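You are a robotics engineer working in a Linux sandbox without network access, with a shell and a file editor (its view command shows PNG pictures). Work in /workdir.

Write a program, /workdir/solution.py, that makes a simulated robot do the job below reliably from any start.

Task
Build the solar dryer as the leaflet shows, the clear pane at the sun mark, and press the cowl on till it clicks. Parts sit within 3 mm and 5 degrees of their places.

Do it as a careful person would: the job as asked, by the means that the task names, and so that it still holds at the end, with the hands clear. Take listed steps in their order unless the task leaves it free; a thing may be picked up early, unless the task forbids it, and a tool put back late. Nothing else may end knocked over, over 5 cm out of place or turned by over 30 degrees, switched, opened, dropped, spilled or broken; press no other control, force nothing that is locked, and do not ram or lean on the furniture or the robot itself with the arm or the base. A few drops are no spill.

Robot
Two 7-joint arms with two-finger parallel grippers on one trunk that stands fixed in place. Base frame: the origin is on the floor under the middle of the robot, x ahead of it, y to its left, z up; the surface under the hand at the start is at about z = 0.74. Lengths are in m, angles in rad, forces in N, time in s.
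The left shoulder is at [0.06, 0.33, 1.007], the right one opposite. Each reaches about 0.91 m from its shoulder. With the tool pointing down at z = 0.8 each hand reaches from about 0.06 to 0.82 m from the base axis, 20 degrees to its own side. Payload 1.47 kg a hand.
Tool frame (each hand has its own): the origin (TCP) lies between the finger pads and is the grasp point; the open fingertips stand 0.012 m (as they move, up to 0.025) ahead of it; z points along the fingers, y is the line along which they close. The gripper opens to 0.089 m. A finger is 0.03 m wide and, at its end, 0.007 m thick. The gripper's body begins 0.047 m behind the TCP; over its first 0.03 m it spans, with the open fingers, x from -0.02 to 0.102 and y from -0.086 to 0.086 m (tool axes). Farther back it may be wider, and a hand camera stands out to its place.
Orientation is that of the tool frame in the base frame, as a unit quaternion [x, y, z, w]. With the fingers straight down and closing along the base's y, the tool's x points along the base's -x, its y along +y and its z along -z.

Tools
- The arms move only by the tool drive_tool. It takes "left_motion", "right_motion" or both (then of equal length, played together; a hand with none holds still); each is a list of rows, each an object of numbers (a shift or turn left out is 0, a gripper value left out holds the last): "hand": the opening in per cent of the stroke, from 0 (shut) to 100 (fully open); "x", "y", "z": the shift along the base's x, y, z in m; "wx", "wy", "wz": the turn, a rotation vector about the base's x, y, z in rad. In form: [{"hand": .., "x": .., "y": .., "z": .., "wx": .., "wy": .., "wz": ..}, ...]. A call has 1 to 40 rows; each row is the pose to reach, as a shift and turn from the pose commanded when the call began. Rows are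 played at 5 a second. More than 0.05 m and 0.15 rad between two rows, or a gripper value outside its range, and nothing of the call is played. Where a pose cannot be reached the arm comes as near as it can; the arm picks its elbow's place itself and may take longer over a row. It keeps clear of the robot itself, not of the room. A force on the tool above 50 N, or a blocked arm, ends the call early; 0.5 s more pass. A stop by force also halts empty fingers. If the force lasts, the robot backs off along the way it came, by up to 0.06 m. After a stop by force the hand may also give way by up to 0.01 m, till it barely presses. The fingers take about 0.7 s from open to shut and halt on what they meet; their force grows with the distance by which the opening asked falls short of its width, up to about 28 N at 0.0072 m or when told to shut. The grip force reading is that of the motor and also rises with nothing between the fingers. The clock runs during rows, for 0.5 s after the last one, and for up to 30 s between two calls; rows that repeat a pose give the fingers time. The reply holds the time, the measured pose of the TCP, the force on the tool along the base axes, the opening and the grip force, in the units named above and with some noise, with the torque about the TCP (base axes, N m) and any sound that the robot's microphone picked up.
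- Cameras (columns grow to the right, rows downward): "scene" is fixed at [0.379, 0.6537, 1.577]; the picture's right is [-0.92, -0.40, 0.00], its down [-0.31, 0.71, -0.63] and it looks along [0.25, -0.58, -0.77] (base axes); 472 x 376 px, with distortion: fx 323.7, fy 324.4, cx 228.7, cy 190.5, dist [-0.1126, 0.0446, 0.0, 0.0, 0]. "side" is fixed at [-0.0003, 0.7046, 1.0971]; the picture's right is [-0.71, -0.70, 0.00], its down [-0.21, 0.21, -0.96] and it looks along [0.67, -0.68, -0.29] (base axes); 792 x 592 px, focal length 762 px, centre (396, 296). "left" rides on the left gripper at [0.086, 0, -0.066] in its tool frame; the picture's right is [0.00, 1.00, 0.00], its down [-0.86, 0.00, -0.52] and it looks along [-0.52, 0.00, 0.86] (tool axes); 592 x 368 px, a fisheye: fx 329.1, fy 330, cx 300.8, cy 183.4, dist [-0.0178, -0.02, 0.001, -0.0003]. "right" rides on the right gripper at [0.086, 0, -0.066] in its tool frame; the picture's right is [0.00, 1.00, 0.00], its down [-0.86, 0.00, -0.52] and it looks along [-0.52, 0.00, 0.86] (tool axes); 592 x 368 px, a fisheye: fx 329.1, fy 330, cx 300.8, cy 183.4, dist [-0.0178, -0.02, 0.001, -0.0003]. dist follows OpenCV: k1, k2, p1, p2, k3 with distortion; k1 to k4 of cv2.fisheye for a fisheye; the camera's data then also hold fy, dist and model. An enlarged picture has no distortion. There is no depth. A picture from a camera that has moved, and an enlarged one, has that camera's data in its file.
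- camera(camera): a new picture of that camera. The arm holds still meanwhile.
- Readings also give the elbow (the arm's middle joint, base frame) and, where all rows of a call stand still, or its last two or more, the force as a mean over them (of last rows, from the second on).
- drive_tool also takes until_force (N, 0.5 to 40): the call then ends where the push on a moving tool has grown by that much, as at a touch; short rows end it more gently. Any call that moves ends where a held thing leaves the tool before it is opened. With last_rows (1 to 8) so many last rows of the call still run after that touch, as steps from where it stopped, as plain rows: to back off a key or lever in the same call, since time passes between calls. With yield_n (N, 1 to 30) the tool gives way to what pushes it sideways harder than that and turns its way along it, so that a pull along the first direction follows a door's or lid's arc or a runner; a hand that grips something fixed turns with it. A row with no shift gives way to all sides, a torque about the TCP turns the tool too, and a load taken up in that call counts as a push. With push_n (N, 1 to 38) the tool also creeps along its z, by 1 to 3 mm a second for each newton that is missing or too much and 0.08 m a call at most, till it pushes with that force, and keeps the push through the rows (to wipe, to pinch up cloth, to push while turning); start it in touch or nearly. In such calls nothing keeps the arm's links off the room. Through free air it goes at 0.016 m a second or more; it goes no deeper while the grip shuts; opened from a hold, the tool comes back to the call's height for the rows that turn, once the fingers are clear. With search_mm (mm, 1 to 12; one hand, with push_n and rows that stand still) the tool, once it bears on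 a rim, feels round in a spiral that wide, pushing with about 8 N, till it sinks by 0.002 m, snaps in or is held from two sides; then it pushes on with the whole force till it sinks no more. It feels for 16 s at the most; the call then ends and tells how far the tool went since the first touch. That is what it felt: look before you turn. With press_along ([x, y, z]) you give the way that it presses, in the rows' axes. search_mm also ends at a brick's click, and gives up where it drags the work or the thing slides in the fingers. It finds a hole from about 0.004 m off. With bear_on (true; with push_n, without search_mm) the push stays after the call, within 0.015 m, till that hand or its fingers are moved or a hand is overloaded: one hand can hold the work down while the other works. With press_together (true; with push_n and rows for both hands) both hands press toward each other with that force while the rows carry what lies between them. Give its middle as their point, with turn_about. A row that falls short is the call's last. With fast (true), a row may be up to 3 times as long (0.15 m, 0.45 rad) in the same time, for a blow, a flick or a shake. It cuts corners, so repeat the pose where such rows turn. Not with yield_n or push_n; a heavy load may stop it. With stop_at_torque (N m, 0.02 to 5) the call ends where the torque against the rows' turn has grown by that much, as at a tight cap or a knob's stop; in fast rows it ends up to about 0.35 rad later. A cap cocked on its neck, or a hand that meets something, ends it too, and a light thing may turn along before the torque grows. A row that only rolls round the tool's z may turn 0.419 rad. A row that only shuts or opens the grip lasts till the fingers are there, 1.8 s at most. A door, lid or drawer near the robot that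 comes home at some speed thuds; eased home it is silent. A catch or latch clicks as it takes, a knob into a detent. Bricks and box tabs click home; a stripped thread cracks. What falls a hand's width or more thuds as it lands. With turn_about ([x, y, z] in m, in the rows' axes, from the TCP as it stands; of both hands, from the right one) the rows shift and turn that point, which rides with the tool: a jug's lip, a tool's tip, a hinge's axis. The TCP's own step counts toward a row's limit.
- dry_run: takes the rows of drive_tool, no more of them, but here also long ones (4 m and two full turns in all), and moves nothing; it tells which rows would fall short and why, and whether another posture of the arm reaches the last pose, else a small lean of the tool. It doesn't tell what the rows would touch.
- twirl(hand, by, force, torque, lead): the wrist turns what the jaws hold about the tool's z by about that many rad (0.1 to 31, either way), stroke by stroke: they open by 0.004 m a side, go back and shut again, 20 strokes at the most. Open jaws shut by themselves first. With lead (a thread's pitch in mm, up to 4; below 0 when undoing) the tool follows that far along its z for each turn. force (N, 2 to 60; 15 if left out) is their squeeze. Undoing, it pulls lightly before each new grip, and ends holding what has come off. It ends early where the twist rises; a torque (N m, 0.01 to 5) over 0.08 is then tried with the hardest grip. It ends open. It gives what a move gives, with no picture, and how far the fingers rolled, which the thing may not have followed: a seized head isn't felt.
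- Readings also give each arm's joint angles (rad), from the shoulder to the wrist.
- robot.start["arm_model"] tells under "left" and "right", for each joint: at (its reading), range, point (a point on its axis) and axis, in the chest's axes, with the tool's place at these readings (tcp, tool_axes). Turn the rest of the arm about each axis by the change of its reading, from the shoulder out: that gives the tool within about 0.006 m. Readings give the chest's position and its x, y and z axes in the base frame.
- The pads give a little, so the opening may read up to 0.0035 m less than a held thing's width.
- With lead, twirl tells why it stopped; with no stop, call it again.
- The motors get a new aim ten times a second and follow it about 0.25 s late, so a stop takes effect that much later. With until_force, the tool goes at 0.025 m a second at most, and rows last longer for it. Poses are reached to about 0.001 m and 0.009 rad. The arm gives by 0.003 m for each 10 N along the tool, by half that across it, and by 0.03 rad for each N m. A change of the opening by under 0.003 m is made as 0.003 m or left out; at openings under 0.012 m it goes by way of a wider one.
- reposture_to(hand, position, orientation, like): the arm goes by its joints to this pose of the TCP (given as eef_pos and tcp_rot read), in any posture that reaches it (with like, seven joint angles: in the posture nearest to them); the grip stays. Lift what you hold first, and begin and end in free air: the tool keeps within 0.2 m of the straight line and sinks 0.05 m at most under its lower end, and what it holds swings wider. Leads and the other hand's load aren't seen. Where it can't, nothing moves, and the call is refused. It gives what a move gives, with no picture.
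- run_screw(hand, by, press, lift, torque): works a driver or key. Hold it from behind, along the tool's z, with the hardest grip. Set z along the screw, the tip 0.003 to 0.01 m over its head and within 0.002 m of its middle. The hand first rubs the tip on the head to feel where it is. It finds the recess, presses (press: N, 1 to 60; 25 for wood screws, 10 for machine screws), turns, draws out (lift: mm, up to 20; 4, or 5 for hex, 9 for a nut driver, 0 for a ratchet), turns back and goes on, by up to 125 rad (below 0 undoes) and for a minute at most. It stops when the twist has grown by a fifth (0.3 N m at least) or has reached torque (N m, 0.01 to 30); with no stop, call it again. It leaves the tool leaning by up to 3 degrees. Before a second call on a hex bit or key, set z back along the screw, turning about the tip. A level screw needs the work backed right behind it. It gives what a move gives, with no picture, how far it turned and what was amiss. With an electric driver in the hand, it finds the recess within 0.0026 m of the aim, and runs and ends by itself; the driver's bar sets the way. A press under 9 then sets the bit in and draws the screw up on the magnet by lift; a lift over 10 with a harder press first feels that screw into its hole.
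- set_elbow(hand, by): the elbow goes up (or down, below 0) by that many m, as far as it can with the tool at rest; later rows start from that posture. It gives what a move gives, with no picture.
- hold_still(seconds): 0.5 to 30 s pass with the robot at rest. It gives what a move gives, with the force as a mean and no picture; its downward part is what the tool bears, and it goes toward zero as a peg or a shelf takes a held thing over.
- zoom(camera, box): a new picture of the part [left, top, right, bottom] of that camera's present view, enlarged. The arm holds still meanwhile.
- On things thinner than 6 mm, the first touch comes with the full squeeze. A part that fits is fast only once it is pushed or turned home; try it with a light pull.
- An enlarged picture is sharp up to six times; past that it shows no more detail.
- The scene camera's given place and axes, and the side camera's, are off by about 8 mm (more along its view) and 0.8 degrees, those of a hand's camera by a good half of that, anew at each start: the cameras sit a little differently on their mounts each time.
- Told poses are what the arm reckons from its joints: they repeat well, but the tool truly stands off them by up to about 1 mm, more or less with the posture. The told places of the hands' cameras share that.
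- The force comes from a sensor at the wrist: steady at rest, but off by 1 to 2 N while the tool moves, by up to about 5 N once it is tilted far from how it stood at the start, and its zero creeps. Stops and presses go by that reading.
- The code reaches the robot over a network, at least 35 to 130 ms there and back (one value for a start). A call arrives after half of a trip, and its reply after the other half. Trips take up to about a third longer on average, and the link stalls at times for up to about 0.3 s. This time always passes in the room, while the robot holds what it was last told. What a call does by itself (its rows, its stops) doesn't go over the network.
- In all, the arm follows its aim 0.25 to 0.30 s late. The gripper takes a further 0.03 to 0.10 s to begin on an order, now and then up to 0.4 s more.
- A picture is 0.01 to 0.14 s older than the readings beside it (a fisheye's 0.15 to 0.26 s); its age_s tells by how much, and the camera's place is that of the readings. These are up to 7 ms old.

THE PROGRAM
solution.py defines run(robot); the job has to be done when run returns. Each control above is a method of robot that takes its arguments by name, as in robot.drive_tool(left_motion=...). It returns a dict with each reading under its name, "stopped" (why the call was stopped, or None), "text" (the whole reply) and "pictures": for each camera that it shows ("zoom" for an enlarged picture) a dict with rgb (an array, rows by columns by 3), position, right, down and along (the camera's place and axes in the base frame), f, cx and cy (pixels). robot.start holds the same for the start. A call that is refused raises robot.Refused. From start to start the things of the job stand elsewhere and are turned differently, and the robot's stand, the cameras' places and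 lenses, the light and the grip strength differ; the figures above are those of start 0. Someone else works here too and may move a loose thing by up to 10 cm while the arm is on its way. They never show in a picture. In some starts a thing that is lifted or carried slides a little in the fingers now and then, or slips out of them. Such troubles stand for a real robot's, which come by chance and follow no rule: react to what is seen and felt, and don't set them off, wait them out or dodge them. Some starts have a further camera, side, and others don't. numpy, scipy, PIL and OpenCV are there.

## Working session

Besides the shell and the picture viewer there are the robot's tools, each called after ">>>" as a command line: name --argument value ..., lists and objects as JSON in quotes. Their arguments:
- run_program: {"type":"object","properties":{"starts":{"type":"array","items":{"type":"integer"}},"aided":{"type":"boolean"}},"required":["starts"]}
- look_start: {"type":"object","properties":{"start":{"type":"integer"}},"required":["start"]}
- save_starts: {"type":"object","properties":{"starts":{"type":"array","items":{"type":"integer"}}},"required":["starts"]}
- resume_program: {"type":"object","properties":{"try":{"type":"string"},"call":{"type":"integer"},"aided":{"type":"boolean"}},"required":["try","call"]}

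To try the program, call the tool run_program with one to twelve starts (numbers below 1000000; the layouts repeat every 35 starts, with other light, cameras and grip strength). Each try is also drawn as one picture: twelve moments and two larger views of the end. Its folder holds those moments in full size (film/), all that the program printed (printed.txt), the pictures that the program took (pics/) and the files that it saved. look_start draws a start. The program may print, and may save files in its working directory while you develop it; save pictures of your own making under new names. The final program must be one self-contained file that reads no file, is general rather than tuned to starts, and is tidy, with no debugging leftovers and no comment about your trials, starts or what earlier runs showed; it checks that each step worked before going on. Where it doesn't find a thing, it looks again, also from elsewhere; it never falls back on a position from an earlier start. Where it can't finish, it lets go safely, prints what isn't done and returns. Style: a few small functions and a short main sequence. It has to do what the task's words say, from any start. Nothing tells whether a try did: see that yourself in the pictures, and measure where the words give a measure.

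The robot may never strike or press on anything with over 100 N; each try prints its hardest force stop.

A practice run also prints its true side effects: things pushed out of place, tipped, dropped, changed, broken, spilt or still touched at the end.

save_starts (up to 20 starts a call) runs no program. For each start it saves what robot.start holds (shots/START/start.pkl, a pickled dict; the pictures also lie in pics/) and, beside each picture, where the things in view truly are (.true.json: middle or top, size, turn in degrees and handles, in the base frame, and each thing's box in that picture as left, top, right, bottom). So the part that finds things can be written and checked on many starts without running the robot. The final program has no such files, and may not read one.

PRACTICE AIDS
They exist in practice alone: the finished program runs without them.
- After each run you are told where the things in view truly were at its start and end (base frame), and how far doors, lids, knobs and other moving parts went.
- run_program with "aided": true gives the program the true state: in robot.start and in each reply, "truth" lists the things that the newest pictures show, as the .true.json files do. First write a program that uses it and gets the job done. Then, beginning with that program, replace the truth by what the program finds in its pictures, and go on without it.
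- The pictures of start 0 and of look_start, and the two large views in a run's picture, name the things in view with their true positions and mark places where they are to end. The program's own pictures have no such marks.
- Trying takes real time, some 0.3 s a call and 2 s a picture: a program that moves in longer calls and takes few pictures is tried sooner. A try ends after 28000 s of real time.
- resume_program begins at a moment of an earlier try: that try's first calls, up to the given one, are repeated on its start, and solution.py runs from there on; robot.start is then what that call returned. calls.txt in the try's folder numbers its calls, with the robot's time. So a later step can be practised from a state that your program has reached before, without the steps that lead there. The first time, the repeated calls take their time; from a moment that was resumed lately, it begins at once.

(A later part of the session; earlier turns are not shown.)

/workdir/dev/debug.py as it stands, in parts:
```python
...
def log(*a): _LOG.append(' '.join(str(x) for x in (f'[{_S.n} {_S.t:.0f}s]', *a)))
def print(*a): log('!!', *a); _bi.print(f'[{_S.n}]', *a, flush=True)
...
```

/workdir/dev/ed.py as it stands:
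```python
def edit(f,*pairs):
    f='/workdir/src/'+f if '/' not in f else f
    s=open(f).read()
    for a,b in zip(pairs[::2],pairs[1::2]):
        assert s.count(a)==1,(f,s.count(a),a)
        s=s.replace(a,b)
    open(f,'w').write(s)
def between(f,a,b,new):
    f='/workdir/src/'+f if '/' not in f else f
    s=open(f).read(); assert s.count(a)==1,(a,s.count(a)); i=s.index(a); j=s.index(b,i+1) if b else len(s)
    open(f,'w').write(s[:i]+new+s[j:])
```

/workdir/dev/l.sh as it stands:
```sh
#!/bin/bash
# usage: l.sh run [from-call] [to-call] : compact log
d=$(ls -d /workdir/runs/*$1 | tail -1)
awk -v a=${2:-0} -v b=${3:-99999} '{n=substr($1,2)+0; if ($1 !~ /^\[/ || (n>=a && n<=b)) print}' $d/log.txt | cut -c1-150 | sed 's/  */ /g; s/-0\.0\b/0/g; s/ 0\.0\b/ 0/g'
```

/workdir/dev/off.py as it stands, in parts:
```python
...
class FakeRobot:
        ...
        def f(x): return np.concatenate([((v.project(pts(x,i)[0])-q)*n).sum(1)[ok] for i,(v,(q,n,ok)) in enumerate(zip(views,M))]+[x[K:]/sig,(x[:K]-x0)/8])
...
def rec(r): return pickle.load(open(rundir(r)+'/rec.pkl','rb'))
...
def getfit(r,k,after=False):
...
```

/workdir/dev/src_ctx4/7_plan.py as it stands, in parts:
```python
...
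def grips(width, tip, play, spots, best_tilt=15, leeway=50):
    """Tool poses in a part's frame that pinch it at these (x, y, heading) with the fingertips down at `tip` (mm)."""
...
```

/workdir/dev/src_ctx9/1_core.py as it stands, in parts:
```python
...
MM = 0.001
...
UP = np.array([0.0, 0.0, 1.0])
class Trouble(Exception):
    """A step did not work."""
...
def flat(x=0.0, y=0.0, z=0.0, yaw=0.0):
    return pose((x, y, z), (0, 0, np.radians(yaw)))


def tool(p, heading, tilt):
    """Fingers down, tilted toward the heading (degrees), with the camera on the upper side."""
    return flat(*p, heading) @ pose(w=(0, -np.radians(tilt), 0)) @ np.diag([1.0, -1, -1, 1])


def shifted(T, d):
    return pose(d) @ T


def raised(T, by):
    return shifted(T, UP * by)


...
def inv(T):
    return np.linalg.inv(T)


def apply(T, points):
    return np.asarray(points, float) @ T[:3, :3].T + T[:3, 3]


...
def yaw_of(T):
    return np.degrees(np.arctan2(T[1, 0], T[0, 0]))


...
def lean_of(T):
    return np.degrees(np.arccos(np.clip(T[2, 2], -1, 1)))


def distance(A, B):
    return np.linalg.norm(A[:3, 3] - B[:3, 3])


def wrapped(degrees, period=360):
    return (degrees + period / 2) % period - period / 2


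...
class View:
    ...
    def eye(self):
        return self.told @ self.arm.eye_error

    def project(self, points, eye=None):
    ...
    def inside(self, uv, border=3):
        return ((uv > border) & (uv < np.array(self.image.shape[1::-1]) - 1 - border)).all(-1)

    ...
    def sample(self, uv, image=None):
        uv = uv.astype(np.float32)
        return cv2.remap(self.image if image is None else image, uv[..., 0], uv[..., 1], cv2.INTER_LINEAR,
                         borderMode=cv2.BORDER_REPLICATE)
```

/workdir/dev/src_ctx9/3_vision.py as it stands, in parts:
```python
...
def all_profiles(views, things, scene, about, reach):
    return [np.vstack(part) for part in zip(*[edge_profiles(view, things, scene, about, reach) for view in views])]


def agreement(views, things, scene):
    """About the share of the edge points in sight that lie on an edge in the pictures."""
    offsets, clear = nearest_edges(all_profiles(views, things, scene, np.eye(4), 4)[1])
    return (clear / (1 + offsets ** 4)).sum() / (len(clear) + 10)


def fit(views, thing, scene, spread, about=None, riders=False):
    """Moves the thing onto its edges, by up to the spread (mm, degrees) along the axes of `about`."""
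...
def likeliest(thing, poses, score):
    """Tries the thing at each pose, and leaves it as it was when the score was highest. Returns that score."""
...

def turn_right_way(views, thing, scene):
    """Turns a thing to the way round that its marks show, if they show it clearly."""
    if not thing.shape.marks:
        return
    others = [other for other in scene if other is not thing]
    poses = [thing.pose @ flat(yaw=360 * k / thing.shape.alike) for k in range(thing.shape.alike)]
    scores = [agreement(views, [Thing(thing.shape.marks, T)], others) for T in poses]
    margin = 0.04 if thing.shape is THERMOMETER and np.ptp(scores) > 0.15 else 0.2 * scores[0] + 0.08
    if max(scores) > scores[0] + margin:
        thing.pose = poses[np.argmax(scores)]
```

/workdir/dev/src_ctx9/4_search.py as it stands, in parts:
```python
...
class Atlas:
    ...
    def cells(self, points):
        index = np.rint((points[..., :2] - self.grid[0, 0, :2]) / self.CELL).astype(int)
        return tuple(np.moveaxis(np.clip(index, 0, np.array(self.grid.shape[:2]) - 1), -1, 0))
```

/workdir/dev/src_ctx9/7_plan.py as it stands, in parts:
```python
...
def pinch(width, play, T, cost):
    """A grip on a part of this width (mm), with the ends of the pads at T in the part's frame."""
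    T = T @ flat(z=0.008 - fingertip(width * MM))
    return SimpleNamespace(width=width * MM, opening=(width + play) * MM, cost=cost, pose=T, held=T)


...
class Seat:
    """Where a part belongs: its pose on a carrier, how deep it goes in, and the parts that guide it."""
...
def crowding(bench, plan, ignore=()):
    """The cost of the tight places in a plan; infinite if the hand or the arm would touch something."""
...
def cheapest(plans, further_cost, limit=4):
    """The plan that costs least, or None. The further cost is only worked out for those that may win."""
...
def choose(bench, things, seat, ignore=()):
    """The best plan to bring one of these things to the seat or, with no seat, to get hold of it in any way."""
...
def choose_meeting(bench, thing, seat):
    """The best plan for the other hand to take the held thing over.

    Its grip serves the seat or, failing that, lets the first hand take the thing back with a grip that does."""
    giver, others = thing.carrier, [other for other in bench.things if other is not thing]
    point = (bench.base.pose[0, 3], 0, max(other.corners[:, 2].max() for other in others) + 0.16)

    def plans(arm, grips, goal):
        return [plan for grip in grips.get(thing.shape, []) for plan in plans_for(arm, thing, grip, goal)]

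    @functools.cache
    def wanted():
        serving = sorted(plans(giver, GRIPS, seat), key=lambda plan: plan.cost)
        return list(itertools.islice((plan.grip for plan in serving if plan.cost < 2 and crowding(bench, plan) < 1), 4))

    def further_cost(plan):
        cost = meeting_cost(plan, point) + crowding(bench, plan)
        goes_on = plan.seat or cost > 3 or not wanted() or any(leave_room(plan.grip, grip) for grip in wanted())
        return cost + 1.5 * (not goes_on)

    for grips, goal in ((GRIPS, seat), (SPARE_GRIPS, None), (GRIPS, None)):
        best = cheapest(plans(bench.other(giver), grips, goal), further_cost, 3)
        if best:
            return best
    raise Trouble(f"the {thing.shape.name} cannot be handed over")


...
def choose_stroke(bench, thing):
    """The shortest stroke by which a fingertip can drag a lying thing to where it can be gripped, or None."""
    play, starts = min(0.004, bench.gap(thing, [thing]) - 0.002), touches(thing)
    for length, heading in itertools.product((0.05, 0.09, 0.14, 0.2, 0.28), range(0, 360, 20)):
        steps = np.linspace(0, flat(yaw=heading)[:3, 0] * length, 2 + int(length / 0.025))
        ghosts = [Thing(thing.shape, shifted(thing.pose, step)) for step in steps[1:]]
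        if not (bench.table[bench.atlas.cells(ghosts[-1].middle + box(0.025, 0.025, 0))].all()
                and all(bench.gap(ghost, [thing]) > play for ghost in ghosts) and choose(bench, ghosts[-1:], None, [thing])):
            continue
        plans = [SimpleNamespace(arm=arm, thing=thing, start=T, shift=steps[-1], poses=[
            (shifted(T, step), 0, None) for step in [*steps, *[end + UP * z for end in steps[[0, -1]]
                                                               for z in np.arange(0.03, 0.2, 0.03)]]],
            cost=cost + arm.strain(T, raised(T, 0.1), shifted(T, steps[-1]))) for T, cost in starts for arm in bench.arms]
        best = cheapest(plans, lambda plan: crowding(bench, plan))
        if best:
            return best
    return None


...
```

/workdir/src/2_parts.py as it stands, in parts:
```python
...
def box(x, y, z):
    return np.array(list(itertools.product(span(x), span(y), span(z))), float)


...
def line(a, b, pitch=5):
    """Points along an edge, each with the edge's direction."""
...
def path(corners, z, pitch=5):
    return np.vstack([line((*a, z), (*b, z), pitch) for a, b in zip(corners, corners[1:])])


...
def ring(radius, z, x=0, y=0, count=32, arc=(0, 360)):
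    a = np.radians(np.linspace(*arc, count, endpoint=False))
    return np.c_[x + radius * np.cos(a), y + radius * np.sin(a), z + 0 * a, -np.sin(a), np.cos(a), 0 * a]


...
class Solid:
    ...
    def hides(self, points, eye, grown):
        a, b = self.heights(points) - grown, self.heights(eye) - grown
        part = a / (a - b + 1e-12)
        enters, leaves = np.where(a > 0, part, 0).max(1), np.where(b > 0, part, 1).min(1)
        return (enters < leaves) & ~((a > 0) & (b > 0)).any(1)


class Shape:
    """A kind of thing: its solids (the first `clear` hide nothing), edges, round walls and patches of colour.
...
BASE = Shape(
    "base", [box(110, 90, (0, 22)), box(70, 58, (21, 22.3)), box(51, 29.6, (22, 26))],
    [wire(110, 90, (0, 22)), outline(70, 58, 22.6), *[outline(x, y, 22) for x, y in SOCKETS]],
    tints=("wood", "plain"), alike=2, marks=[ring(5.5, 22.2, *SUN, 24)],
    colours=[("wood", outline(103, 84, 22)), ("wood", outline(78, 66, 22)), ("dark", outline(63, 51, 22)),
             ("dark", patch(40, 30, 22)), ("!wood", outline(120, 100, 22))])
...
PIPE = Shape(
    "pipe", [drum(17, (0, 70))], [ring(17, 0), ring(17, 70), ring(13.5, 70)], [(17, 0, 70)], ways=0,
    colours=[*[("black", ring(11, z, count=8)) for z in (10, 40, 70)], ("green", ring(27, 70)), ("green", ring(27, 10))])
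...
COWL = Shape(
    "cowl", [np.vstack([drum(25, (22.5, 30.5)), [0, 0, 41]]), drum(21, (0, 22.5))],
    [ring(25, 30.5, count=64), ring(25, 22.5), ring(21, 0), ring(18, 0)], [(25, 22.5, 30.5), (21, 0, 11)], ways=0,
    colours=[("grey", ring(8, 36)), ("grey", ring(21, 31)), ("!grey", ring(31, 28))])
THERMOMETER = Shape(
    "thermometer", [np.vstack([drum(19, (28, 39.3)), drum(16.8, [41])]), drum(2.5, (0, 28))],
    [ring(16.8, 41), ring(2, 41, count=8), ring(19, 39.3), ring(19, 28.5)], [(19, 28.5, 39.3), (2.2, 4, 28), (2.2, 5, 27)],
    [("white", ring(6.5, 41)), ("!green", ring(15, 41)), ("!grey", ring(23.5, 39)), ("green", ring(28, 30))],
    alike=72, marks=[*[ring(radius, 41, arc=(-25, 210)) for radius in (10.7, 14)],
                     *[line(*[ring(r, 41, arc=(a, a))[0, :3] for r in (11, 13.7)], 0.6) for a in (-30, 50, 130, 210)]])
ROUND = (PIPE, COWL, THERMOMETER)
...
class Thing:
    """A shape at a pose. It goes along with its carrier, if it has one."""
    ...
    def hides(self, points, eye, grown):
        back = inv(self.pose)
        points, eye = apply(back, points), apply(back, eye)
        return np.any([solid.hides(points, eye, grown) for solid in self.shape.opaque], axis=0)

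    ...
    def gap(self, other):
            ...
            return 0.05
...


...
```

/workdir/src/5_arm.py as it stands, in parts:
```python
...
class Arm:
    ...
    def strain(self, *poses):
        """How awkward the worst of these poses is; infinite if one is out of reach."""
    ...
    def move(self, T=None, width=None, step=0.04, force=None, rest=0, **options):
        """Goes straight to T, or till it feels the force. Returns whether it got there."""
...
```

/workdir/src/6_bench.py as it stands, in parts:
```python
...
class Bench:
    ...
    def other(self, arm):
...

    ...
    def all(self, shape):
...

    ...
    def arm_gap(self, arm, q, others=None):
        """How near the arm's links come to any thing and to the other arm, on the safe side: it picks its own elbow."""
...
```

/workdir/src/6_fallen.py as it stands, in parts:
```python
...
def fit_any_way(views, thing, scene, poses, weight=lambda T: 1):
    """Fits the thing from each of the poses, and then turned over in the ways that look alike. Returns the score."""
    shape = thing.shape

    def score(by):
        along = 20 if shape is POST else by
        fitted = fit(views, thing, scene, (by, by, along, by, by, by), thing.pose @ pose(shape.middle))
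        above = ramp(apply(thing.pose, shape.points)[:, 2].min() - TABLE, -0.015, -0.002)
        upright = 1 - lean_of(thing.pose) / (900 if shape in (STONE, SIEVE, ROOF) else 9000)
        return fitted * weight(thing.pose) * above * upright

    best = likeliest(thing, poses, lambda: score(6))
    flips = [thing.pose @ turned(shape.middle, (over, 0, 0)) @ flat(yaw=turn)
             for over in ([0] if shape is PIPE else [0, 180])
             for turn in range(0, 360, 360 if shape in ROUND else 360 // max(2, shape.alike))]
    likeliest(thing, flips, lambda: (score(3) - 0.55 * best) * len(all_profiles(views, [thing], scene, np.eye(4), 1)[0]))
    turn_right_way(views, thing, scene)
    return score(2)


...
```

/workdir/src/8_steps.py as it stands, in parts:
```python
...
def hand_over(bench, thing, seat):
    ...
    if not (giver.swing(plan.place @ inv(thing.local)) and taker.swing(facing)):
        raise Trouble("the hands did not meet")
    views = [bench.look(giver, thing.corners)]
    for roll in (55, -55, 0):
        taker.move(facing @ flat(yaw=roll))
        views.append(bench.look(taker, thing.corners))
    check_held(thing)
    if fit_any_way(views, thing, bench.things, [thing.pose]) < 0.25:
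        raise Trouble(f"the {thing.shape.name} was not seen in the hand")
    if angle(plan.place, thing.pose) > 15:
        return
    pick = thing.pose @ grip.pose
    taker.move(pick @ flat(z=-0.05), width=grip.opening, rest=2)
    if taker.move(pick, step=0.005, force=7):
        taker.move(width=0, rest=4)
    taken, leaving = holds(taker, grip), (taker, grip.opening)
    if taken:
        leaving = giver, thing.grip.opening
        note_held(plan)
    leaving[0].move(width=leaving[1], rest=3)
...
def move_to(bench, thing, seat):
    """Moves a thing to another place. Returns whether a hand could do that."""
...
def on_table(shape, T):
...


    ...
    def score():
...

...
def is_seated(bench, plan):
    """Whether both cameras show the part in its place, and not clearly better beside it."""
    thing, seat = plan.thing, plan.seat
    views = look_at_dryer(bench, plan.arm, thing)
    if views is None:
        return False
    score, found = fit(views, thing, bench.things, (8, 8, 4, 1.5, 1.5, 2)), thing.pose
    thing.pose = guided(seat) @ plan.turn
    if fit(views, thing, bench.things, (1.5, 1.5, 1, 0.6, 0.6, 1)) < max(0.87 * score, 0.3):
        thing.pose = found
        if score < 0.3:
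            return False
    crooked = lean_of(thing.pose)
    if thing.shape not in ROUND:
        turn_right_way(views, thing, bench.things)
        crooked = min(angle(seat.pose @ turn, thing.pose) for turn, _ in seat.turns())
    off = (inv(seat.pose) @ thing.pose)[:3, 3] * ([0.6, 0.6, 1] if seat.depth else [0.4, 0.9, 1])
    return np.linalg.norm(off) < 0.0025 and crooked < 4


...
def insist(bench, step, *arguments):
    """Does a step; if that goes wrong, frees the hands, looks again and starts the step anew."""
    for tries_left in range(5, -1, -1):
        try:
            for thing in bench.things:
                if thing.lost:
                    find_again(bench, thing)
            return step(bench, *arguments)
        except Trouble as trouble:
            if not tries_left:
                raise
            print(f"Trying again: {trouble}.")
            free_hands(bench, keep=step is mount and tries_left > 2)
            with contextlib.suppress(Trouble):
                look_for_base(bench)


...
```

```bash
cd /workdir && cat dev/debug.py | head -150; cat dev/build.sh; ls runs/031_start111
```

```text
# ================================================================ development only
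import pickle as _pk, re as _re, traceback as _tb
np.set_printoptions(precision=2, suppress=True, linewidth=200)
_S = SimpleNamespace(n=0, t=0.0, truth=None, bench=None, hook=None, rec=None)
def show(T): return ' '.join(f'{v:.1f}' for v in np.r_[T[:3, 3] * 1000, np.degrees(Rotation.from_matrix(T[:3, :3]).as_euler('xyz'))])
_LOG = []
import builtins as _bi
def log(*a): _LOG.append(' '.join(str(x) for x in (f'[{_S.n} {_S.t:.0f}s]', *a)))
def print(*a): log('!!', *a); _bi.print(f'[{_S.n}]', *a, flush=True)
class Recorder:
    def __init__(s, robot):
        s.robot, s.start, s.Refused = robot, robot.start, robot.Refused
        s.items = []; s.dump(('start', {}, robot.start))
    def dump(s, item):
        name, kw, r = item
        if isinstance(r, dict) and name != 'start' and r.get('pictures'):
            r = dict(r, pictures={k: {a: b for a, b in p.items() if a != 'rgb'} for k, p in r['pictures'].items()})
        s.items.append((name, kw, r))
    def __getattr__(s, name):
        def call(**kw):
            _S.n += 1
            try: r = getattr(s.robot, name)(**kw)
            except s.Refused as e:
                s.dump((name, kw, str(e))); log('REFUSED', name, str(e)[:150]); raise
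            s.dump((name, kw, r)); _S.t = r.get('t', _S.t); _S.truth = r.get('truth')
            if r.get('stopped'): 'changed by as much' in r['stopped'] or log('  stopped:', str(r['stopped'])[:150])
            for l in r['text'].split('\n'):
                if not _re.match(r'(t|left_|right_|chest|left joints|right joints|stopped in row)', l) and name not in ('camera', 'zoom'): log('  TEXT', l[:170])
            for k in r:
                if 'sound' in k and r[k]: log('  SOUND', r[k])
            return r
        return call
def _wrap(name, before=None, after=None):
    f = globals()[name]
    def g(*a, **k):
        c = before(*a, **k) if before else None
        r = f(*a, **k)
        if after: after(r, c, *a, **k)
        return r
    globals()[name] = g
def _fit_after(r, c, views, thing, scene, spread, about=None, riders=False):
    A = c if about is None else about
    _S.fits[-1].update(score=r, result=thing.pose)
    if spread != ROUGHLY and len(views) < 6 and _S.n > 42 and not _S.quiet: log(f'    fit#{len(_S.fits) - 1}', thing.shape.name, '+' * riders, ''.join(v.arm.side[0] for v in views), f'{r:.2f} d=', show(inv(A) @ thing.pose @ inv(c) @ A))
_S.fits = []; _S.quiet = False; _S.pics = 0
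_pic = Arm.picture
def _picture(self, *a, **k):
    v = _pic(self, *a, **k); _S.pics += 1; v.n = _S.pics; return v
Arm.picture = _picture
def _fit_before(views, thing, scene, spread, about=None, riders=False):
    ts = list(scene) + [thing] * (thing not in scene)
    _S.fits.append(dict(n=_S.n, views=[dict(n=v.n, side=v.arm.side, eye=v.eye, lens={k: x for k, x in v.lens.items() if k != 'rgb'}, hands=[(h.pose, h.shape.points[:, 1].max(), getattr(h, 'w', 0.089)) for h in v.hands]) for v in views],
        scene=[(t.shape.name, t.pose, ts.index(t.carrier) if t.carrier in ts else None) for t in ts], thing=ts.index(thing), spread=spread, about=about, riders=riders))
    return thing.pose.copy()
_hand = Arm.hand
def _hand2(self, T=None, width=None):
    h = _hand(self, T, width); h.w = round(float(np.clip(self.width if width is None else width, 0, STROKE)), 3); return h
Arm.hand = _hand2
_wrap('fit', _fit_before, _fit_after)
_wrap('spot', lambda b, at, t, *a, **k: t.pose.copy(), lambda r, c, b, at, t, *a, **k: log('  spot', t.shape.name, f'{r:.2f}', show(t.pose), f'moved {distance(c, t.pose) * 1000:.0f}'))
def _lk(r, c, thing, poses, score):
    _S.quiet = False
    if len(_S.fits) > c[0]: log(f'    fit#{c[0]}.. best', thing.shape.name, f'{r:.2f} d=', show(inv(c[1]) @ thing.pose))
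def _lk0(thing, poses, score): _S.quiet = True; return len(_S.fits), thing.pose.copy()
_wrap('likeliest', _lk0, _lk)
_wrap('calibrate', None, lambda r, c, b, arm: log('calibrate', arm.side, r, show(arm.eye_error), '| base', show(b.base.pose)))
def _plan(r, c, b, things, seat, *a):
    if not r: return log('  plan', seat and seat.name, None)
    p = r.thing.pose @ r.grip.pose; q = seat.stations(r.turn)[-1] @ r.grip.pose if seat else p
    log('  plan', seat and seat.name, r.arm.side, f'cost {r.cost:.2f} pick', (p[:3, 3] * 1000).round(), f'hd {yaw_of(p):.0f} tilt {180 - lean_of(p):.0f} put', (q[:3, 3] * 1000).round(), f'hd {yaw_of(q):.0f}')
_wrap('choose', None, _plan)
_wrap('choose_site', None, lambda r, c, b: log('site', show(r[0].pose), [t.shape.name for t in r[2]]))
_wrap('mount', lambda b, seat, *a: log('MOUNT', seat.name))
_wrap('close_on', None, lambda r, c, b, p: log('  took, width', p.arm.width))
_wrap('draw_out', None, lambda r, c, arm, t, u: log(f'  drawn load {arm.load - u:.2f}'))
_wrap('lookouts', None, lambda r, c, *a: log('  lookout', len(r), r and show(r[0])))
def _in(r, c, p, goal, *a): log('  IN', p.seat.name, r, 'rel goal', show(inv(goal) @ p.thing.pose), 'F', p.arm.reading('contact_force'), 'calls', _S.n - c)
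_wrap('lower_in', lambda *a: _S.n, _in); _wrap('slide_in', lambda *a: _S.n, _in)
_wrap('is_seated', None, lambda r, c, b, p: log('  SEATED', p.seat.name, r, show(inv(p.seat.pose @ p.turn) @ p.thing.pose)))
_wrap('press_cowl', None, lambda r, c, b, p: log('  PRESS', r))
_wrap('carrying_way', None, lambda r, c, b, arm, t, goal: log('  way', *[(T[:3, 3] * 1000).round().astype(int) for T in r]))
def _truth(t):
    c = [x for x in _S.truth or [] if t.shape.name.split()[-1] in x['name']]
    m = t.corners.mean(0)
    return min(([(np.array(x['centre']) * 1000).round(), 'tilt', x['tilt'], 'yaw', x['yaw']] for x in c), key=lambda x: np.linalg.norm(x[0] - m * 1000), default='?')
_wrap('examine', lambda b, v, t: (len(_S.fits), t.middle), lambda r, c, b, v, t: log(f'  examine#{c[0]}', t.shape.name, f'{r:.2f} from', (c[1] * 1000).round(), 'to', (t.middle * 1000).round(), f'lean {lean_of(t.pose):.0f}'))
_wrap('find_loose', None, lambda r, c, b, v, t: log('  FOUND', t.shape.name, r, (t.corners.mean(0) * 1000).round(), f'lean {lean_of(t.pose):.0f} yaw {yaw_of(t.pose):.0f} truth', *_truth(t)))
_wrap('choose_meeting', None, lambda r, c, b, t, s: log('  meet', r.arm.side, 'seat', bool(r.seat), f'cost {r.cost:.2f}', show(r.place), 'grip', show(r.grip.pose)))
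_wrap('hand_over', None, lambda r, c, b, t, s: log('  HANDED to', t.carrier.side, t.carrier.width))
_S.ground = None
def _stock(r, c, b, v): _S.ground = (b.table, b.heights)
_wrap('take_stock', None, _stock)
_run = run
def run(robot):
    rec = Recorder(robot)
    try: _run(rec)
    except Exception: print('EXC', _tb.format_exc()[-400:])
    with open('rec.pkl', 'wb') as f: _pk.dump(dict(calls=rec.items, fits=_S.fits, ground=_S.ground), f)
    log('END')
    with open('log.txt', 'w') as f: f.write('\n'.join(_LOG) + '\n')
#!/bin/bash
cd /workdir; cat src/[1-9]_*.py > solution.py
if [ "$1" != final ]; then cat dev/debug.py >> solution.py; [ -n "$1" ] && cat "$1" >> solution.py; fi
python -c "import ast;ast.parse(open('/workdir/solution.py').read())" && python -m pyflakes solution.py 2>/dev/null; wc -l solution.py
calls.txt
film
film.png
log.txt
pics
printed.txt
rec.pkl
solution.py
```

```bash
cd /workdir && dev/l.sh 031_start111 690 812 | grep -v "plan None" | cut -c1-140 | tail -45
```

```text
[716 1270s] fit#500.. best cowl 0.70 d= 0 0.5 -0.1 0.3 -0.2 0
[722 1281s] IN cowl True rel goal -0.1 0.7 0.5 0.2 -0.1 -0.3 F [0.6 0.8 1.2] calls 6
[731 1300s] TEXT heard: snap
[733 1303s] PRESS True
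[734 1307s] MOUNT thermometer
[734 1307s] plan thermometer None
[737 1315s] fit#504 thermometer + r 0.38 d= -1.5 0.9 0 0 0 0
[737 1315s] fit#505 thermometer + r 0.41 d= 0.1 -0.2 0 0 0 0
[737 1315s] plan thermometer None
[737 1315s] plan thermometer None
[740 1323s] fit#506 thermometer + r 0.56 d= -0.3 0.4 0 0 0 0
[740 1323s] fit#507 thermometer + r 0.56 d= 0 0 0 0 0 0
[742 1329s] took, width 0.0049
[743 1331s] meet left seat True cost 0.08 562.6 -36.0 1170.8 88.9 -33.1 176.4 grip 0.2 -0.3 58.4 -180.0 -18.0 120.0
[745 1337s] REFUSED reposture_to it found no way there; nothing moved
[747 1338s] REFUSED reposture_to it found no way there; nothing moved
[759 1358s] fit#508.. best thermometer 0.69 d= -2.0 1.4 -0.3 0.8 0.6 0
[759 1358s] fit#509.. best thermometer 190.47 d= 0 0 0 0 0 0
[759 1358s] fit#511 thermometer rlll 0.77 d= 0 0 0 0 0 1.2
[759 1358s] HANDED to right 0.0049
[759 1358s] plan thermometer None
[759 1358s] meet left seat True cost 0.08 564.4 -36.0 1173.7 -94.2 -29.3 0.8 grip 0.2 -0.3 58.4 -180.0 -18.0 120.0
[762 1366s] REFUSED reposture_to it found no way there; nothing moved
[763 1366s] REFUSED reposture_to it found no way there; nothing moved
[775 1387s] fit#512.. best thermometer 0.75 d= 1.1 -0.2 -0.2 -2.6 -0.3 0.9
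[775 1387s] fit#513.. best thermometer 192.75 d= 0 -0.1 0 -0.2 0 0.1
[775 1387s] fit#515 thermometer rlll 0.76 d= 0 0 0 -0.1 -0.1 0
[783 1406s] HANDED to left 0.038
[783 1406s] plan thermometer left cost 0.08 pick [ 488. 121. 1210.] hd 0 tilt 25 put [ 535. -104. 940.] hd 30
[783 1406s] way [488 122 969] [571 129 969] [571 129 969] [565 90 969] [ 565 90 1031] [ 556 32 1031] [ 556 32 1098] [ 535 -104 1098]
[792 1420s] lookout 8 449.9 -248.3 1020.2 180.0 -67.0 60.0
[796 1424s] fit#516 base + lr 0.53 d= 1.0 -0.2 0 0 0 -0.1
[796 1424s] fit#517 base + l 0.69 d= 0.5 -0.5 -1.0 -0.2 0 0.1
[796 1424s] fit#518 base + r 0.51 d= -0.3 0.5 1.5 0.2 0 -0.1
[796 1424s] fit#519 roof lr 0.63 d= 0 -0.1 0 0 0 0
[796 1424s] fit#520.. best thermometer 0.69 d= 0.4 -0.1 -0.9 2.0 0.7 0
[803 1436s] IN thermometer True rel goal 0.5 0.1 -0.3 -0.1 0 0 F [ 0.3 -0.4 -0.3] calls 7
[808 1440s] fit#524 base + lr 0.49 d= -0.4 0.7 0 0 0 -0.1
[808 1440s] fit#525 base + l 0.70 d= 0.2 0.2 -0.2 0 0 0.1
[808 1440s] fit#526 base + r 0.49 d= 0.1 -0.5 0.2 0 -0.1 -0.1
[808 1440s] fit#527 thermometer lr 0.73 d= 0 0 0.1 -0.1 0 -0.1
[808 1440s] fit#528 thermometer lr 0.73 d= 0.5 0.1 -0.2 -0.1 0 0
[808 1440s] SEATED thermometer True 0.5 0.1 -0.2 -0.1 0 0
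[809 1444s] !! The solar dryer is built.
[812 1450s] END
```

```bash
cd /workdir && cat > dev/t30.py <<'E'
exec(open('/workdir/dev/off.py').read())
for d in sorted(glob.glob('/workdir/runs/02[5-7]*_start*')+glob.glob('/workdir/runs/03[0-9]*_start*')):
    R=rec(d); F=R['fits']
    ks=[k for k,f in enumerate(F) if f['scene'][f['thing']][0]=='thermometer' and f['spread']==(1.5,1.5,1,0.6,0.6,1)]
    if not ks: rec.cache_clear(); continue
    k=ks[-1]; f=getfit(d,k,True)
    tr=[c[2]['truth'] for c in R['calls'][:f.n+1] if isinstance(c[2],dict) and c[2].get('truth')][-2:]
    T={x['name']:x for t in tr for x in t}
    ty=T['stem thermometer']['yaw']; by=T.get('dryer base',T.get('dryer roof'))['yaw']
    y0=yaw_of(f.thing.pose)
    others=[t for t in f.scene if t is not f.thing]
    turn_right_way(f.views,f.thing,f.scene); y1=yaw_of(f.thing.pose)
    m=Thing(THERMOMETER.marks,f.thing.pose); s=fit(f.views,m,others,(0.3,0.3,0.1,0,0,10))
    print(d[-12:],'true-base',round(wrapped(ty-by),1),'believed-true',round(wrapped(y0-ty),1),'after trw',round(wrapped(y1-ty),1),'marks fit',round(wrapped(yaw_of(m.pose)-ty),1),round(s,2))
    rec.cache_clear()
E
python dev/t30.py
```

```text
/025_start48 true-base 0.0 believed-true 0.4 after trw 0.4 marks fit -0.2 0.82
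/025_start49 true-base -1.0 believed-true 1.1 after trw -18.9 marks fit -18.9 0.62
/025_start51 true-base 0.0 believed-true -0.2 after trw -0.2 marks fit -0.0 0.82
/025_start54 true-base 0.0 believed-true 0.2 after trw 0.2 marks fit -0.1 0.78
/025_start72 true-base 0.0 believed-true 0.2 after trw 0.2 marks fit -0.5 0.64
/026_start52 true-base 80.0 believed-true 0.1 after trw 0.1 marks fit -0.1 0.48
/026_start53 true-base -1.0 believed-true 0.6 after trw 0.6 marks fit 0.6 0.7
/026_start73 true-base 0.0 believed-true -0.2 after trw -0.2 marks fit -0.3 0.82
/026_start76 true-base 0.0 believed-true 0.5 after trw 0.5 marks fit 0.7 0.94
/026_start78 true-base 0.0 believed-true 0.3 after trw 0.3 marks fit 0.1 0.86
/026_start81 true-base 1.0 believed-true -0.9 after trw -0.9 marks fit -0.5 0.88
/026_start84 true-base 2.0 believed-true -2.0 after trw -2.0 marks fit 0.0 0.57
/027_start50 true-base -1.0 believed-true 0.6 after trw 0.6 marks fit 0.4 0.81
/027_start70 true-base 0.0 believed-true 0.2 after trw 0.2 marks fit 0.1 0.82
/027_start71 true-base 0.0 believed-true 0.2 after trw 0.2 marks fit 0.4 0.81
/027_start74 true-base 0.0 believed-true 0.0 after trw -25.0 marks fit -25.0 0.64
/027_start75 true-base 0.0 believed-true -0.0 after trw -15.0 marks fit -14.2 0.72
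/027_start77 true-base 0.0 believed-true -0.4 after trw -0.4 marks fit -0.2 0.79
/027_start79 true-base 0.0 believed-true 0.0 after trw 0.0 marks fit 0.2 0.82
/027_start80 true-base -1.0 believed-true 0.7 after trw 0.7 marks fit 0.4 0.75
/030_start85 true-base 0.0 believed-true 0.0 after trw 0.0 marks fit 0.0 0.73
/030_start86 true-base 0.0 believed-true 0.2 after trw 0.2 marks fit -0.1 0.52
/030_start87 true-base 0.0 believed-true 0.0 after trw 0.0 marks fit -0.0 0.85
/030_start88 true-base 0.0 believed-true 0.1 after trw 0.1 marks fit -0.4 0.76
031_start106 true-base 0.0 believed-true 0.0 after trw 0.0 marks fit 0.2 0.79
031_start108 true-base 0.0 believed-true -0.2 after trw -0.2 marks fit -0.3 0.82
031_start109 true-base 0.0 believed-true 0.4 after trw 0.4 marks fit 0.4 0.65
031_start110 true-base 0.0 believed-true 0.3 after trw -24.7 marks fit -24.7 0.67
031_start111 true-base -5.0 believed-true 4.9 after trw -0.1 marks fit 0.3 0.88
031_start112 true-base 0.0 believed-true -0.2 after trw -0.2 marks fit -0.0 0.82
031_start113 true-base 0.0 believed-true 0.1 after trw 0.1 marks fit 0.3 0.88
```

```bash
cd /workdir && cat > dev/t31.py <<'E'
exec(open('/workdir/dev/off.py').read())
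def read_dial(views, thing, scene, order):
    points, scores = apply(thing.pose, ring(12.3, 41.5, count=360, arc=(-29.5, 330.5))[:, :3] * MM), np.zeros(360)
    arcs = np.repeat(np.vstack([np.eye(3)[order]-1/3, np.zeros(3)]), (80, 80, 80, 120), axis=0)
    for view in views:
        uv = view.project(points)
        seen = view.inside(uv) & ~np.any([t.hides(points, view.eye[:3, 3], 0) for t in scene + view.hands], axis=0)
        logs = np.log(view.sample(uv[None])[0, seen] + 4)
        logs -= logs.mean(1,keepdims=True)
        scores += [-((np.roll(arcs, k, axis=0)[seen] - logs)**2).sum() for k in range(360)]
    return scores
E
cat > dev/t32.py <<'E'
exec(open('/workdir/dev/t31.py').read())
for d in sorted(glob.glob('/workdir/runs/02[5-7]*_start*')+glob.glob('/workdir/runs/03[0-9]*_start*')):
    R=rec(d); F=R['fits']
    last={}
    for k,f in enumerate(F):
        if f['scene'][f['thing']][0]=='thermometer' and len(f['views'])<=2 and lean_of(f['result'])<10 and f['score']>0.3: last[f['n']]=k
    out=[]
    for n,k in last.items():
        f=getfit(d,k,True)
        tr=[c[2]['truth'] for c in R['calls'][:f.n+1] if isinstance(c[2],dict) and c[2].get('truth')][-2:]
        T={x['name']:x for t in tr for x in t}
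        if 'stem thermometer' not in T: continue
        ty=T['stem thermometer']['yaw']
        s=read_dial(f.views,f.thing,f.scene,[0,1,2] if len(sys.argv)>1 else [2,1,0])
        out.append(f"{wrapped(yaw_of(f.thing.pose)+s.argmax()-ty):.1f}/{np.ptp(s):.0f}")
    print(d[-12:],*out)
    rec.cache_clear()
E
python dev/t32.py | head -8; python dev/t32.py x | head -8
```

```text
/025_start48 -160.8/286 -160.6/267 -159.5/280 -159.4/280 -161.6/340
/025_start49 -161.8/242 -160.7/313 -160.3/169 -161.9/166
/025_start50
/025_start51 -160.9/261 -160.7/258 -160.7/297 -173.3/215 -165.2/235
/025_start52 -161.9/270 -161.3/294 163.8/158 -166.0/109 -164.9/109 -165.0/99 -164.3/79 -165.3/109 -165.5/113 -166.1/116 -166.1/102 -160.4/150 -165.6/112 -165.5/114 -166.0/128 -166.3/106 -166.3/109 -165.3/109
/025_start53
/025_start54 -161.2/266 -161.3/329 162.0/304 -163.8/359
/025_start72 -161.5/245 -160.5/342 -165.0/144 -164.8/276
/025_start48 0.2/442 0.4/414 0.5/439 1.6/388 0.4/508
/025_start49 0.2/408 0.3/476 1.7/239 1.1/234
/025_start50
/025_start51 0.1/405 0.3/390 0.3/445 -0.3/311 0.8/351
/025_start52 0.1/412 -0.3/468 0.8/198 -1.0/153 -0.9/153 -2.0/143 -6.3/95 -2.3/154 -0.5/153 -1.1/158 -6.1/118 -1.4/104 -1.6/162 -1.5/161 -6.0/128 -1.3/159 -1.3/163 -1.3/152
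/025_start53
/025_start54 -0.2/404 -0.3/496 1.0/442 0.2/534
/025_start72 0.5/392 0.5/505 -5.0/229 0.2/371
```

```bash
cd /workdir && cat > dev/t31.py <<'E'
exec(open('/workdir/dev/off.py').read())
def read_dial(views, thing, scene):
    points = apply(thing.pose, ring(12.3, 41.5, count=120, arc=(-28.5, 331.5))[:, :3] * MM)
    arcs = np.repeat([[2, -1, -1], [-1, 2, -1], [-1, -1, 2], [0, 0, 0]], (27, 26, 27, 40), axis=0) / 3
    misfits, cnt = np.zeros(120), 0
    for view in views:
        uv = view.project(points)
        seen = view.inside(uv) & ~np.any([t.hides(points, view.eye[:3, 3], 0) for t in scene + view.hands], axis=0)
        logs = np.log(view.sample(uv[None])[0, seen] + 4)
        logs -= logs.mean(1,keepdims=True); cnt+=seen.sum()
        misfits += [((np.roll(arcs, k, axis=0)[seen] - logs)**2).sum() for k in range(120)]
    dial = Thing(THERMOMETER.marks, thing.pose @ flat(yaw=3 * misfits.argmin()))
    y=yaw_of(dial.pose)
    s=fit(views, dial, [o for o in scene if o is not thing], (0.3, 0.3, 0, 0, 0, 7))
    return y,yaw_of(dial.pose),misfits.min()/(misfits.mean()+1e-9),cnt,s
E
cat > dev/t32.py <<'E'
exec(open('/workdir/dev/t31.py').read())
for d in sorted(glob.glob('/workdir/runs/02[5-7]*_start*')+glob.glob('/workdir/runs/03[0-9]*_start*')):
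    R=rec(d); F=R['fits']
    last={}
    for k,f in enumerate(F):
        if f['scene'][f['thing']][0]=='thermometer' and len(f['views'])<=4 and f['score']>0.3: last[f['n']]=k
    out=[]
    for n,k in list(last.items())[-8:]:
        f=getfit(d,k,True)
        tr=[c[2]['truth'] for c in R['calls'][:f.n+1] if isinstance(c[2],dict) and c[2].get('truth')][-2:]
        T={x['name']:x for t in tr for x in t}
        if 'stem thermometer' not in T: continue
        ty=T['stem thermometer']['yaw']
        y,y2,q,c,s=read_dial(f.views,f.thing,f.scene)
        if c: out.append(f"{'L%d:'%lean_of(f.thing.pose) if lean_of(f.thing.pose)>10 else ''}{wrapped(y-ty):.0f},{wrapped(y2-ty):.0f}/{q:.2f}/{c}")
    print(d[-12:],*out)
    rec.cache_clear()
E
python dev/t32.py
```

```text
/025_start48 0,0/0.10/120 0,0/0.09/120 1,1/0.09/120 1,1/0.15/134 0,-0/0.20/240
/025_start49 0,0/0.10/360 0,0/0.09/120 0,0/0.13/120 1,1/0.52/227 1,0/0.53/240
/025_start50
/025_start51 0,0/0.09/120 0,0/0.09/120 0,0/0.10/120 -0,-0/0.15/120 -0,-0/0.35/240
/025_start52 -6,-7/0.71/163 1,0/0.62/147 1,0/0.62/148 1,0/0.60/141 L57:-0,-0/0.29/360 L57:42,43/0.83/120 L98:-170,-170/0.99/240
/025_start53
/025_start54 -0,-0/0.11/120 -0,-0/0.13/120 0,-0/0.32/225 0,-0/0.27/240
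/025_start72 1,1/0.08/120 1,1/0.13/120 -6,-5/0.60/212 0,-0/0.38/240
/026_start50
/026_start52 0,0/0.13/120 0,0/0.14/120 -105,-104/0.73/168 3,0/0.57/240
/026_start53 0,0/0.07/120 0,-0/0.36/120 0,0/0.11/120 1,1/0.13/136 1,1/0.23/240
/026_start73 L101:0,0/0.10/360 L75:0,0/0.14/360 0,0/0.15/171 -0,-0/0.23/240
/026_start76 L78:-1,-1/0.16/360 L101:1,1/0.10/360 0,1/0.14/215 1,1/0.13/240
/026_start78 L90:-1,-1/0.14/360 L94:-1,-1/0.13/360 0,-0/0.34/202 0,0/0.21/240
/026_start81 L89:-7,-7/0.18/360 L75:-1,-1/0.14/360 -0,-0/0.12/137 -1,-1/0.17/240
/026_start84 -0,0/0.10/360 -0,1/0.10/120 -1,-1/0.16/120 1,2/0.65/213 1,1/0.54/240
/027_start50 0,0/0.12/120 0,0/0.11/120 0,0/0.11/120 1,1/0.15/141 1,0/0.23/240
/027_start70 -0,-0/0.09/120 -0,-0/0.13/120 0,-0/0.28/220 0,0/0.25/240
/027_start71 0,0/0.10/120 0,0/0.10/120 0,0/0.10/120 0,-0/0.21/190 0,0/0.19/240
/027_start74 1,1/0.09/120 1,1/0.17/120 1,1/0.11/120 -0,-0/0.29/196 0,-0/0.28/240
/027_start75 -0,0/0.08/120 -0,0/0.08/120 0,0/0.09/120 -0,-0/0.34/215 -0,-0/0.33/240
/027_start77 0,-0/0.10/120 -0,-0/0.51/120 -0,-0/0.13/120 -0,-1/0.17/142 -0,-0/0.19/240
/027_start79 0,0/0.09/120 0,0/0.22/120 0,0/0.18/120 -0,0/0.26/223 0,0/0.24/240
/027_start80 0,0/0.10/120 0,0/0.10/120 1,0/0.20/167 1,0/0.24/240
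030_start105
/030_start82
/030_start83
/030_start85 0,0/0.12/120 -0,-0/0.11/120 0,0/0.11/120 -0,-0/0.17/147 0,0/0.26/240
/030_start86 0,0/0.08/120 0,0/0.14/120 0,1/0.12/120 -3,-2/0.69/168 0,-0/0.62/240
/030_start87 0,0/0.10/120 0,0/0.11/120 0,0/0.82/120 3,-0/0.50/240 0,0/0.15/120 -0,0/0.10/120 -0,0/0.12/121 0,-0/0.25/240
/030_start88 0,0/0.08/120 0,0/0.43/120 0,0/0.13/120 -0,-0/0.13/137 0,-0/0.23/240
/030_start89
031_start106 0,0/0.12/120 0,0/0.12/120 0,0/0.11/120 0,-0/0.24/194 0,0/0.22/240
031_start107 L102:-23,-23/1.00/120 L90:67,67/0.99/360
031_start108 -0,-0/0.08/120 -0,-0/0.49/120 -0,-0/0.10/120 1,1/0.12/146 -0,-0/0.23/240
031_start109 1,1/0.08/120 1,1/0.18/120 1,1/0.10/120 0,0/0.30/196 0,0/0.32/240
031_start110 -0,-0/0.08/120 -0,0/0.08/120 -0,-0/0.10/120 0,-0/0.40/213 0,0/0.44/240
031_start111 L89:1,1/0.19/360 L96:-0,-0/0.11/360 -1,-0/0.41/213 -1,0/0.13/240
031_start112 -0,-0/0.09/120 -0,-0/0.56/120 -0,-0/0.16/120 1,0/0.16/120 -0,-0/0.16/240
031_start113 L92:11,11/0.84/214 L90:112,112/0.99/120 L38:-0,0/0.09/360 L48:-1,-1/0.10/360 0,1/0.15/183 0,0/0.17/240
```

```bash
cd /workdir && cp -r src dev/src_ctx10 && python - <<'E'
import sys; sys.path.insert(0,'dev')
from ed import *
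between('src/3_vision.py','def turn_right_way(views, thing, scene):','        thing.pose = poses[np.argmax(scores)]\n','''XXX''') if False else None
s=open('src/3_vision.py').read()
i=s.index('def turn_right_way')
s=s[:i]+'''def read_dial(views, thing, scene):
    """Turns a thermometer as the red, green and blue arcs of its dial show, if they show it clearly."""
    points = apply(thing.pose, ring(12.3, 41.5, count=180, arc=(-29, 331))[:, :3] * MM)
    arcs, misfits = np.repeat([*np.eye(3) - 1 / 3, np.zeros(3)], (40, 40, 40, 60), axis=0), np.zeros(180)
    for view in views:
        uv, eye = view.project(points), view.eye[:3, 3]
        seen = view.inside(uv) & ~np.any([other.hides(points, eye, 0) for other in scene + view.hands], axis=0)
        logs = np.log(view.sample(uv[None])[0] + 4)
        hues = logs - logs.mean(1, keepdims=True)
        misfits += [((np.roll(arcs, k, axis=0) - hues)[seen] ** 2).sum() for k in range(180)]
    if misfits.min() < 0.56 * misfits.mean():
        thing.pose = thing.pose @ flat(yaw=2 * misfits.argmin())


def turn_right_way(views, thing, scene):
    """Turns a thing to the way round that its marks show, if they show it clearly."""
    if thing.shape is THERMOMETER:
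        read_dial(views, thing, scene)
    elif thing.shape.marks:
        others = [other for other in scene if other is not thing]
        poses = [thing.pose @ flat(yaw=360 * k / thing.shape.alike) for k in range(thing.shape.alike)]
        scores = [agreement(views, [Thing(thing.shape.marks, T)], others) for T in poses]
        if max(scores) > 1.2 * scores[0] + 0.08:
            thing.pose = poses[np.argmax(scores)]
'''
open('src/3_vision.py','w').write(s)
E
cat dev/ed.py; awk 'length>120{print FILENAME":"FNR": "$0}' src/*.py; grep -l "REFUSED drive\|REFUSED zoom\|REFUSED hold\|EXC" runs/0[23]*/log.txt
```

```text
def edit(f,*pairs):
    f='/workdir/src/'+f if '/' not in f else f
    s=open(f).read()
    for a,b in zip(pairs[::2],pairs[1::2]):
        assert s.count(a)==1,(f,s.count(a),a)
        s=s.replace(a,b)
    open(f,'w').write(s)
def between(f,a,b,new):
    f='/workdir/src/'+f if '/' not in f else f
    s=open(f).read(); assert s.count(a)==1,(a,s.count(a)); i=s.index(a); j=s.index(b,i+1) if b else len(s)
    open(f,'w').write(s[:i]+new+s[j:])
src/2_parts.py:154:     colours=[*[("black", ring(11, z, count=8)) for z in (10, 40, 70)], ("green", ring(27, 70)), ("green", ring(27, 10))])
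src/2_parts.py:162:     [ring(16.8, 41), ring(2, 41, count=8), ring(19, 39.3), ring(19, 28.5)], [(19, 28.5, 39.3), (2.2, 4, 28), (2.2, 5, 27)],
src/6_bench.py:109:         bench.things += [thing, *[Thing(part, local, thing, Seat("slot", part, thing, local, 16)) for part, local in slots]]
src/6_fallen.py:100:     likeliest(thing, flips, lambda: (score(3) - 0.55 * best) * len(all_profiles(views, [thing], scene, np.eye(4), 1)[0]))
src/7_plan.py:26:         grips.append(pinch(width, 20, flat(yaw=heading) @ tool((-back * MM, 0, z * MM), 0, tilt) @ flat(yaw=roll), cost))
src/7_plan.py:240:                 and all(bench.gap(ghost, [thing]) > play for ghost in ghosts) and choose(bench, ghosts[-1:], None, [thing])):
src/7_plan.py:245:             cost=cost + arm.strain(T, raised(T, 0.1), shifted(T, steps[-1]))) for T, cost in starts for arm in bench.arms]
src/7_plan.py:332:         return min(0.0 if q is None else bench.arm_gap(arm, q) for q in postures) - 0.001 * sum(q is None for q in postures)
src/8_steps.py:33:         if arm.move(raised(plan.start, 0.02), step=0.02) and not arm.move(raised(plan.start, -0.008), step=0.002, force=3):
src/8_steps.py:247:             if choose(bench, [Thing(thing.shape, T)], seat, [thing]) and move_to(bench, thing, on_table(thing.shape, T)):
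src/8_steps.py:285:     return Thing(Shape("track", [np.vstack([apply(inv(end) @ T, BASE.corners) for T in leg]) / MM for leg in legs]), end)
runs/020_start6/log.txt
```

```bash
cd /workdir && grep "REFUSED drive\|REFUSED zoom\|REFUSED hold\|EXC" -A3 runs/020_start6/log.txt | cut -c1-200 | head -8; python - <<'E'
import sys; sys.path.insert(0,'dev')
from ed import *
edit('2_parts.py',
'''    colours=[*[("black", ring(11, z, count=8)) for z in (10, 40, 70)], ("green", ring(27, 70)), ("green", ring(27, 10))])''',
'''    colours=[*[("black", ring(11, z, count=8)) for z in (10, 40, 70)], *[("green", ring(27, z)) for z in (70, 10)]])''',
'''ring(19, 28.5)], [(19, 28.5, 39.3), (2.2, 4, 28), (2.2, 5, 27)],''','''ring(19, 28.5)],
    [(19, 28.5, 39.3), (2.2, 4, 28), (2.2, 5, 27)],''',
'''    alike=72, marks=[*[ring(radius, 41, arc=(-25, 210)) for radius in (10.7, 14)],
                     *[line(''','''    marks=[*[ring(radius, 41, arc=(-25, 210)) for radius in (10.7, 14)],
           *[line(''')
edit('6_bench.py',
'''        bench.things += [thing, *[Thing(part, local, thing, Seat("slot", part, thing, local, 16)) for part, local in slots]]
''','''        bench.things += [thing, *[Thing(part, T, thing, Seat("slot", part, thing, T, 16)) for part, T in slots]]
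''')
edit('6_fallen.py',
'''    best = likeliest(thing, poses, lambda: score(6))
''','''    def support():
        return (score(3) - 0.55 * best) * len(all_profiles(views, [thing], scene, np.eye(4), 1)[0])

    best = likeliest(thing, poses, lambda: score(6))
''',
'''    likeliest(thing, flips, lambda: (score(3) - 0.55 * best) * len(all_profiles(views, [thing], scene, np.eye(4), 1)[0]))''',
'''    likeliest(thing, flips, support)''')
edit('7_plan.py',
'''        grips.append(pinch(width, 20, flat(yaw=heading) @ tool((-back * MM, 0, z * MM), 0, tilt) @ flat(yaw=roll), cost))
''','''        T = flat(yaw=heading) @ tool((-back * MM, 0, z * MM), 0, tilt) @ flat(yaw=roll)
        grips.append(pinch(width, 20, T, cost))
''',
'''        return min(0.0 if q is None else bench.arm_gap(arm, q) for q in postures) - 0.001 * sum(q is None for q in postures)
''','''        misses = sum(q is None for q in postures)
        return min(0.0 if q is None else bench.arm_gap(arm, q) for q in postures) - 0.001 * misses
''')
between('7_plan.py','''        if not (bench.table[bench.atlas.cells(ghosts[-1].middle''','''        if best:
            return best
    return None''','''        on_top = bench.table[bench.atlas.cells(ghosts[-1].middle + box(0.025, 0.025, 0))].all()
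        free = on_top and all(bench.gap(ghost, [thing]) > play for ghost in ghosts)
        if not (free and choose(bench, ghosts[-1:], None, [thing])):
            continue
        way = [*steps, *[end + UP * z for end in steps[[0, -1]] for z in np.arange(0.03, 0.2, 0.03)]]
        plans = [SimpleNamespace(arm=arm, thing=thing, start=T, shift=steps[-1],
                                 poses=[(shifted(T, step), 0, None) for step in way],
                                 cost=cost + arm.strain(T, raised(T, 0.1), shifted(T, steps[-1])))
                 for T, cost in starts for arm in bench.arms]
        best = cheapest(plans, lambda plan: crowding(bench, plan))
''')
edit('8_steps.py',
'''        if arm.move(raised(plan.start, 0.02), step=0.02) and not arm.move(raised(plan.start, -0.008), step=0.002, force=3):
''','''        over = arm.move(raised(plan.start, 0.02), step=0.02)
        if over and not arm.move(raised(plan.start, -0.008), step=0.002, force=3):
''',
'''            if choose(bench, [Thing(thing.shape, T)], seat, [thing]) and move_to(bench, thing, on_table(thing.shape, T)):
''','''            serves = choose(bench, [Thing(thing.shape, T)], seat, [thing])
            if serves and move_to(bench, thing, on_table(thing.shape, T)):
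''',
'''    return Thing(Shape("track", [np.vstack([apply(inv(end) @ T, BASE.corners) for T in leg]) / MM for leg in legs]), end)
''','''    solids = [np.vstack([apply(inv(end) @ T, BASE.corners) for T in leg]) / MM for leg in legs]
    return Thing(Shape("track", solids), end)
''',
'''        raise Trouble(f"the {thing.shape.name} was not seen in the hand")
    if distance(before, thing.pose) > 0.004''','''        raise Trouble(f"the {thing.shape.name} was not seen in the hand")
    if thing.shape is THERMOMETER:
        read_dial(views, thing, bench.things)
    if distance(before, thing.pose) > 0.004''',
'''    if thing.shape not in ROUND:
        turn_right_way(views, thing, bench.things)
        crooked''','''    if thing.shape not in (PIPE, COWL):
        turn_right_way(views, thing, bench.things)
        crooked''',
'''    except Trouble as trouble:
        print(f"Stopped''','''    except (Trouble, robot.Refused) as trouble:
        print(f"Stopped''')
E
dev/build.sh; awk 'length>120{print FILENAME":"FNR}' src/*.py
python - <<'E'
import re,ast
s=''.join(open(f).read() for f in sorted(__import__('glob').glob('/workdir/src/[1-9]_*.py')))
t=ast.parse(s)
names=[n.name for n in ast.walk(t) if isinstance(n,(ast.FunctionDef,ast.ClassDef))]+[x.id for n in t.body if isinstance(n,ast.Assign) for tg in n.targets for x in ast.walk(tg) if isinstance(x,ast.Name)]
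print([n for n in names if len(re.findall(r'\b'+n+r'\b',s))<2])
print(sorted([(n.end_lineno-n.lineno+1,n.name) for n in ast.walk(t) if isinstance(n,ast.FunctionDef)])[-10:])
E
```

```text
[433 772s] !! EXC                ~~~~~^^^^^^^^^^^^^^^^^^^^^^^^
  File "solution.py", line 1079, in score
    fitted = fit(views, thing, scene, spread, thing.pose @ pose(shape.middle))
  File "solution.py", line 1966, in g
2338 solution.py
[]
[(21, 'plans_for'), (22, 'move'), (23, 'lower_in'), (25, 'choose_meeting'), (25, 'close_on'), (25, 'fit'), (27, 'choose_site'), (28, 'measure'), (32, 'hand_over'), (36, 'find_loose')]
```

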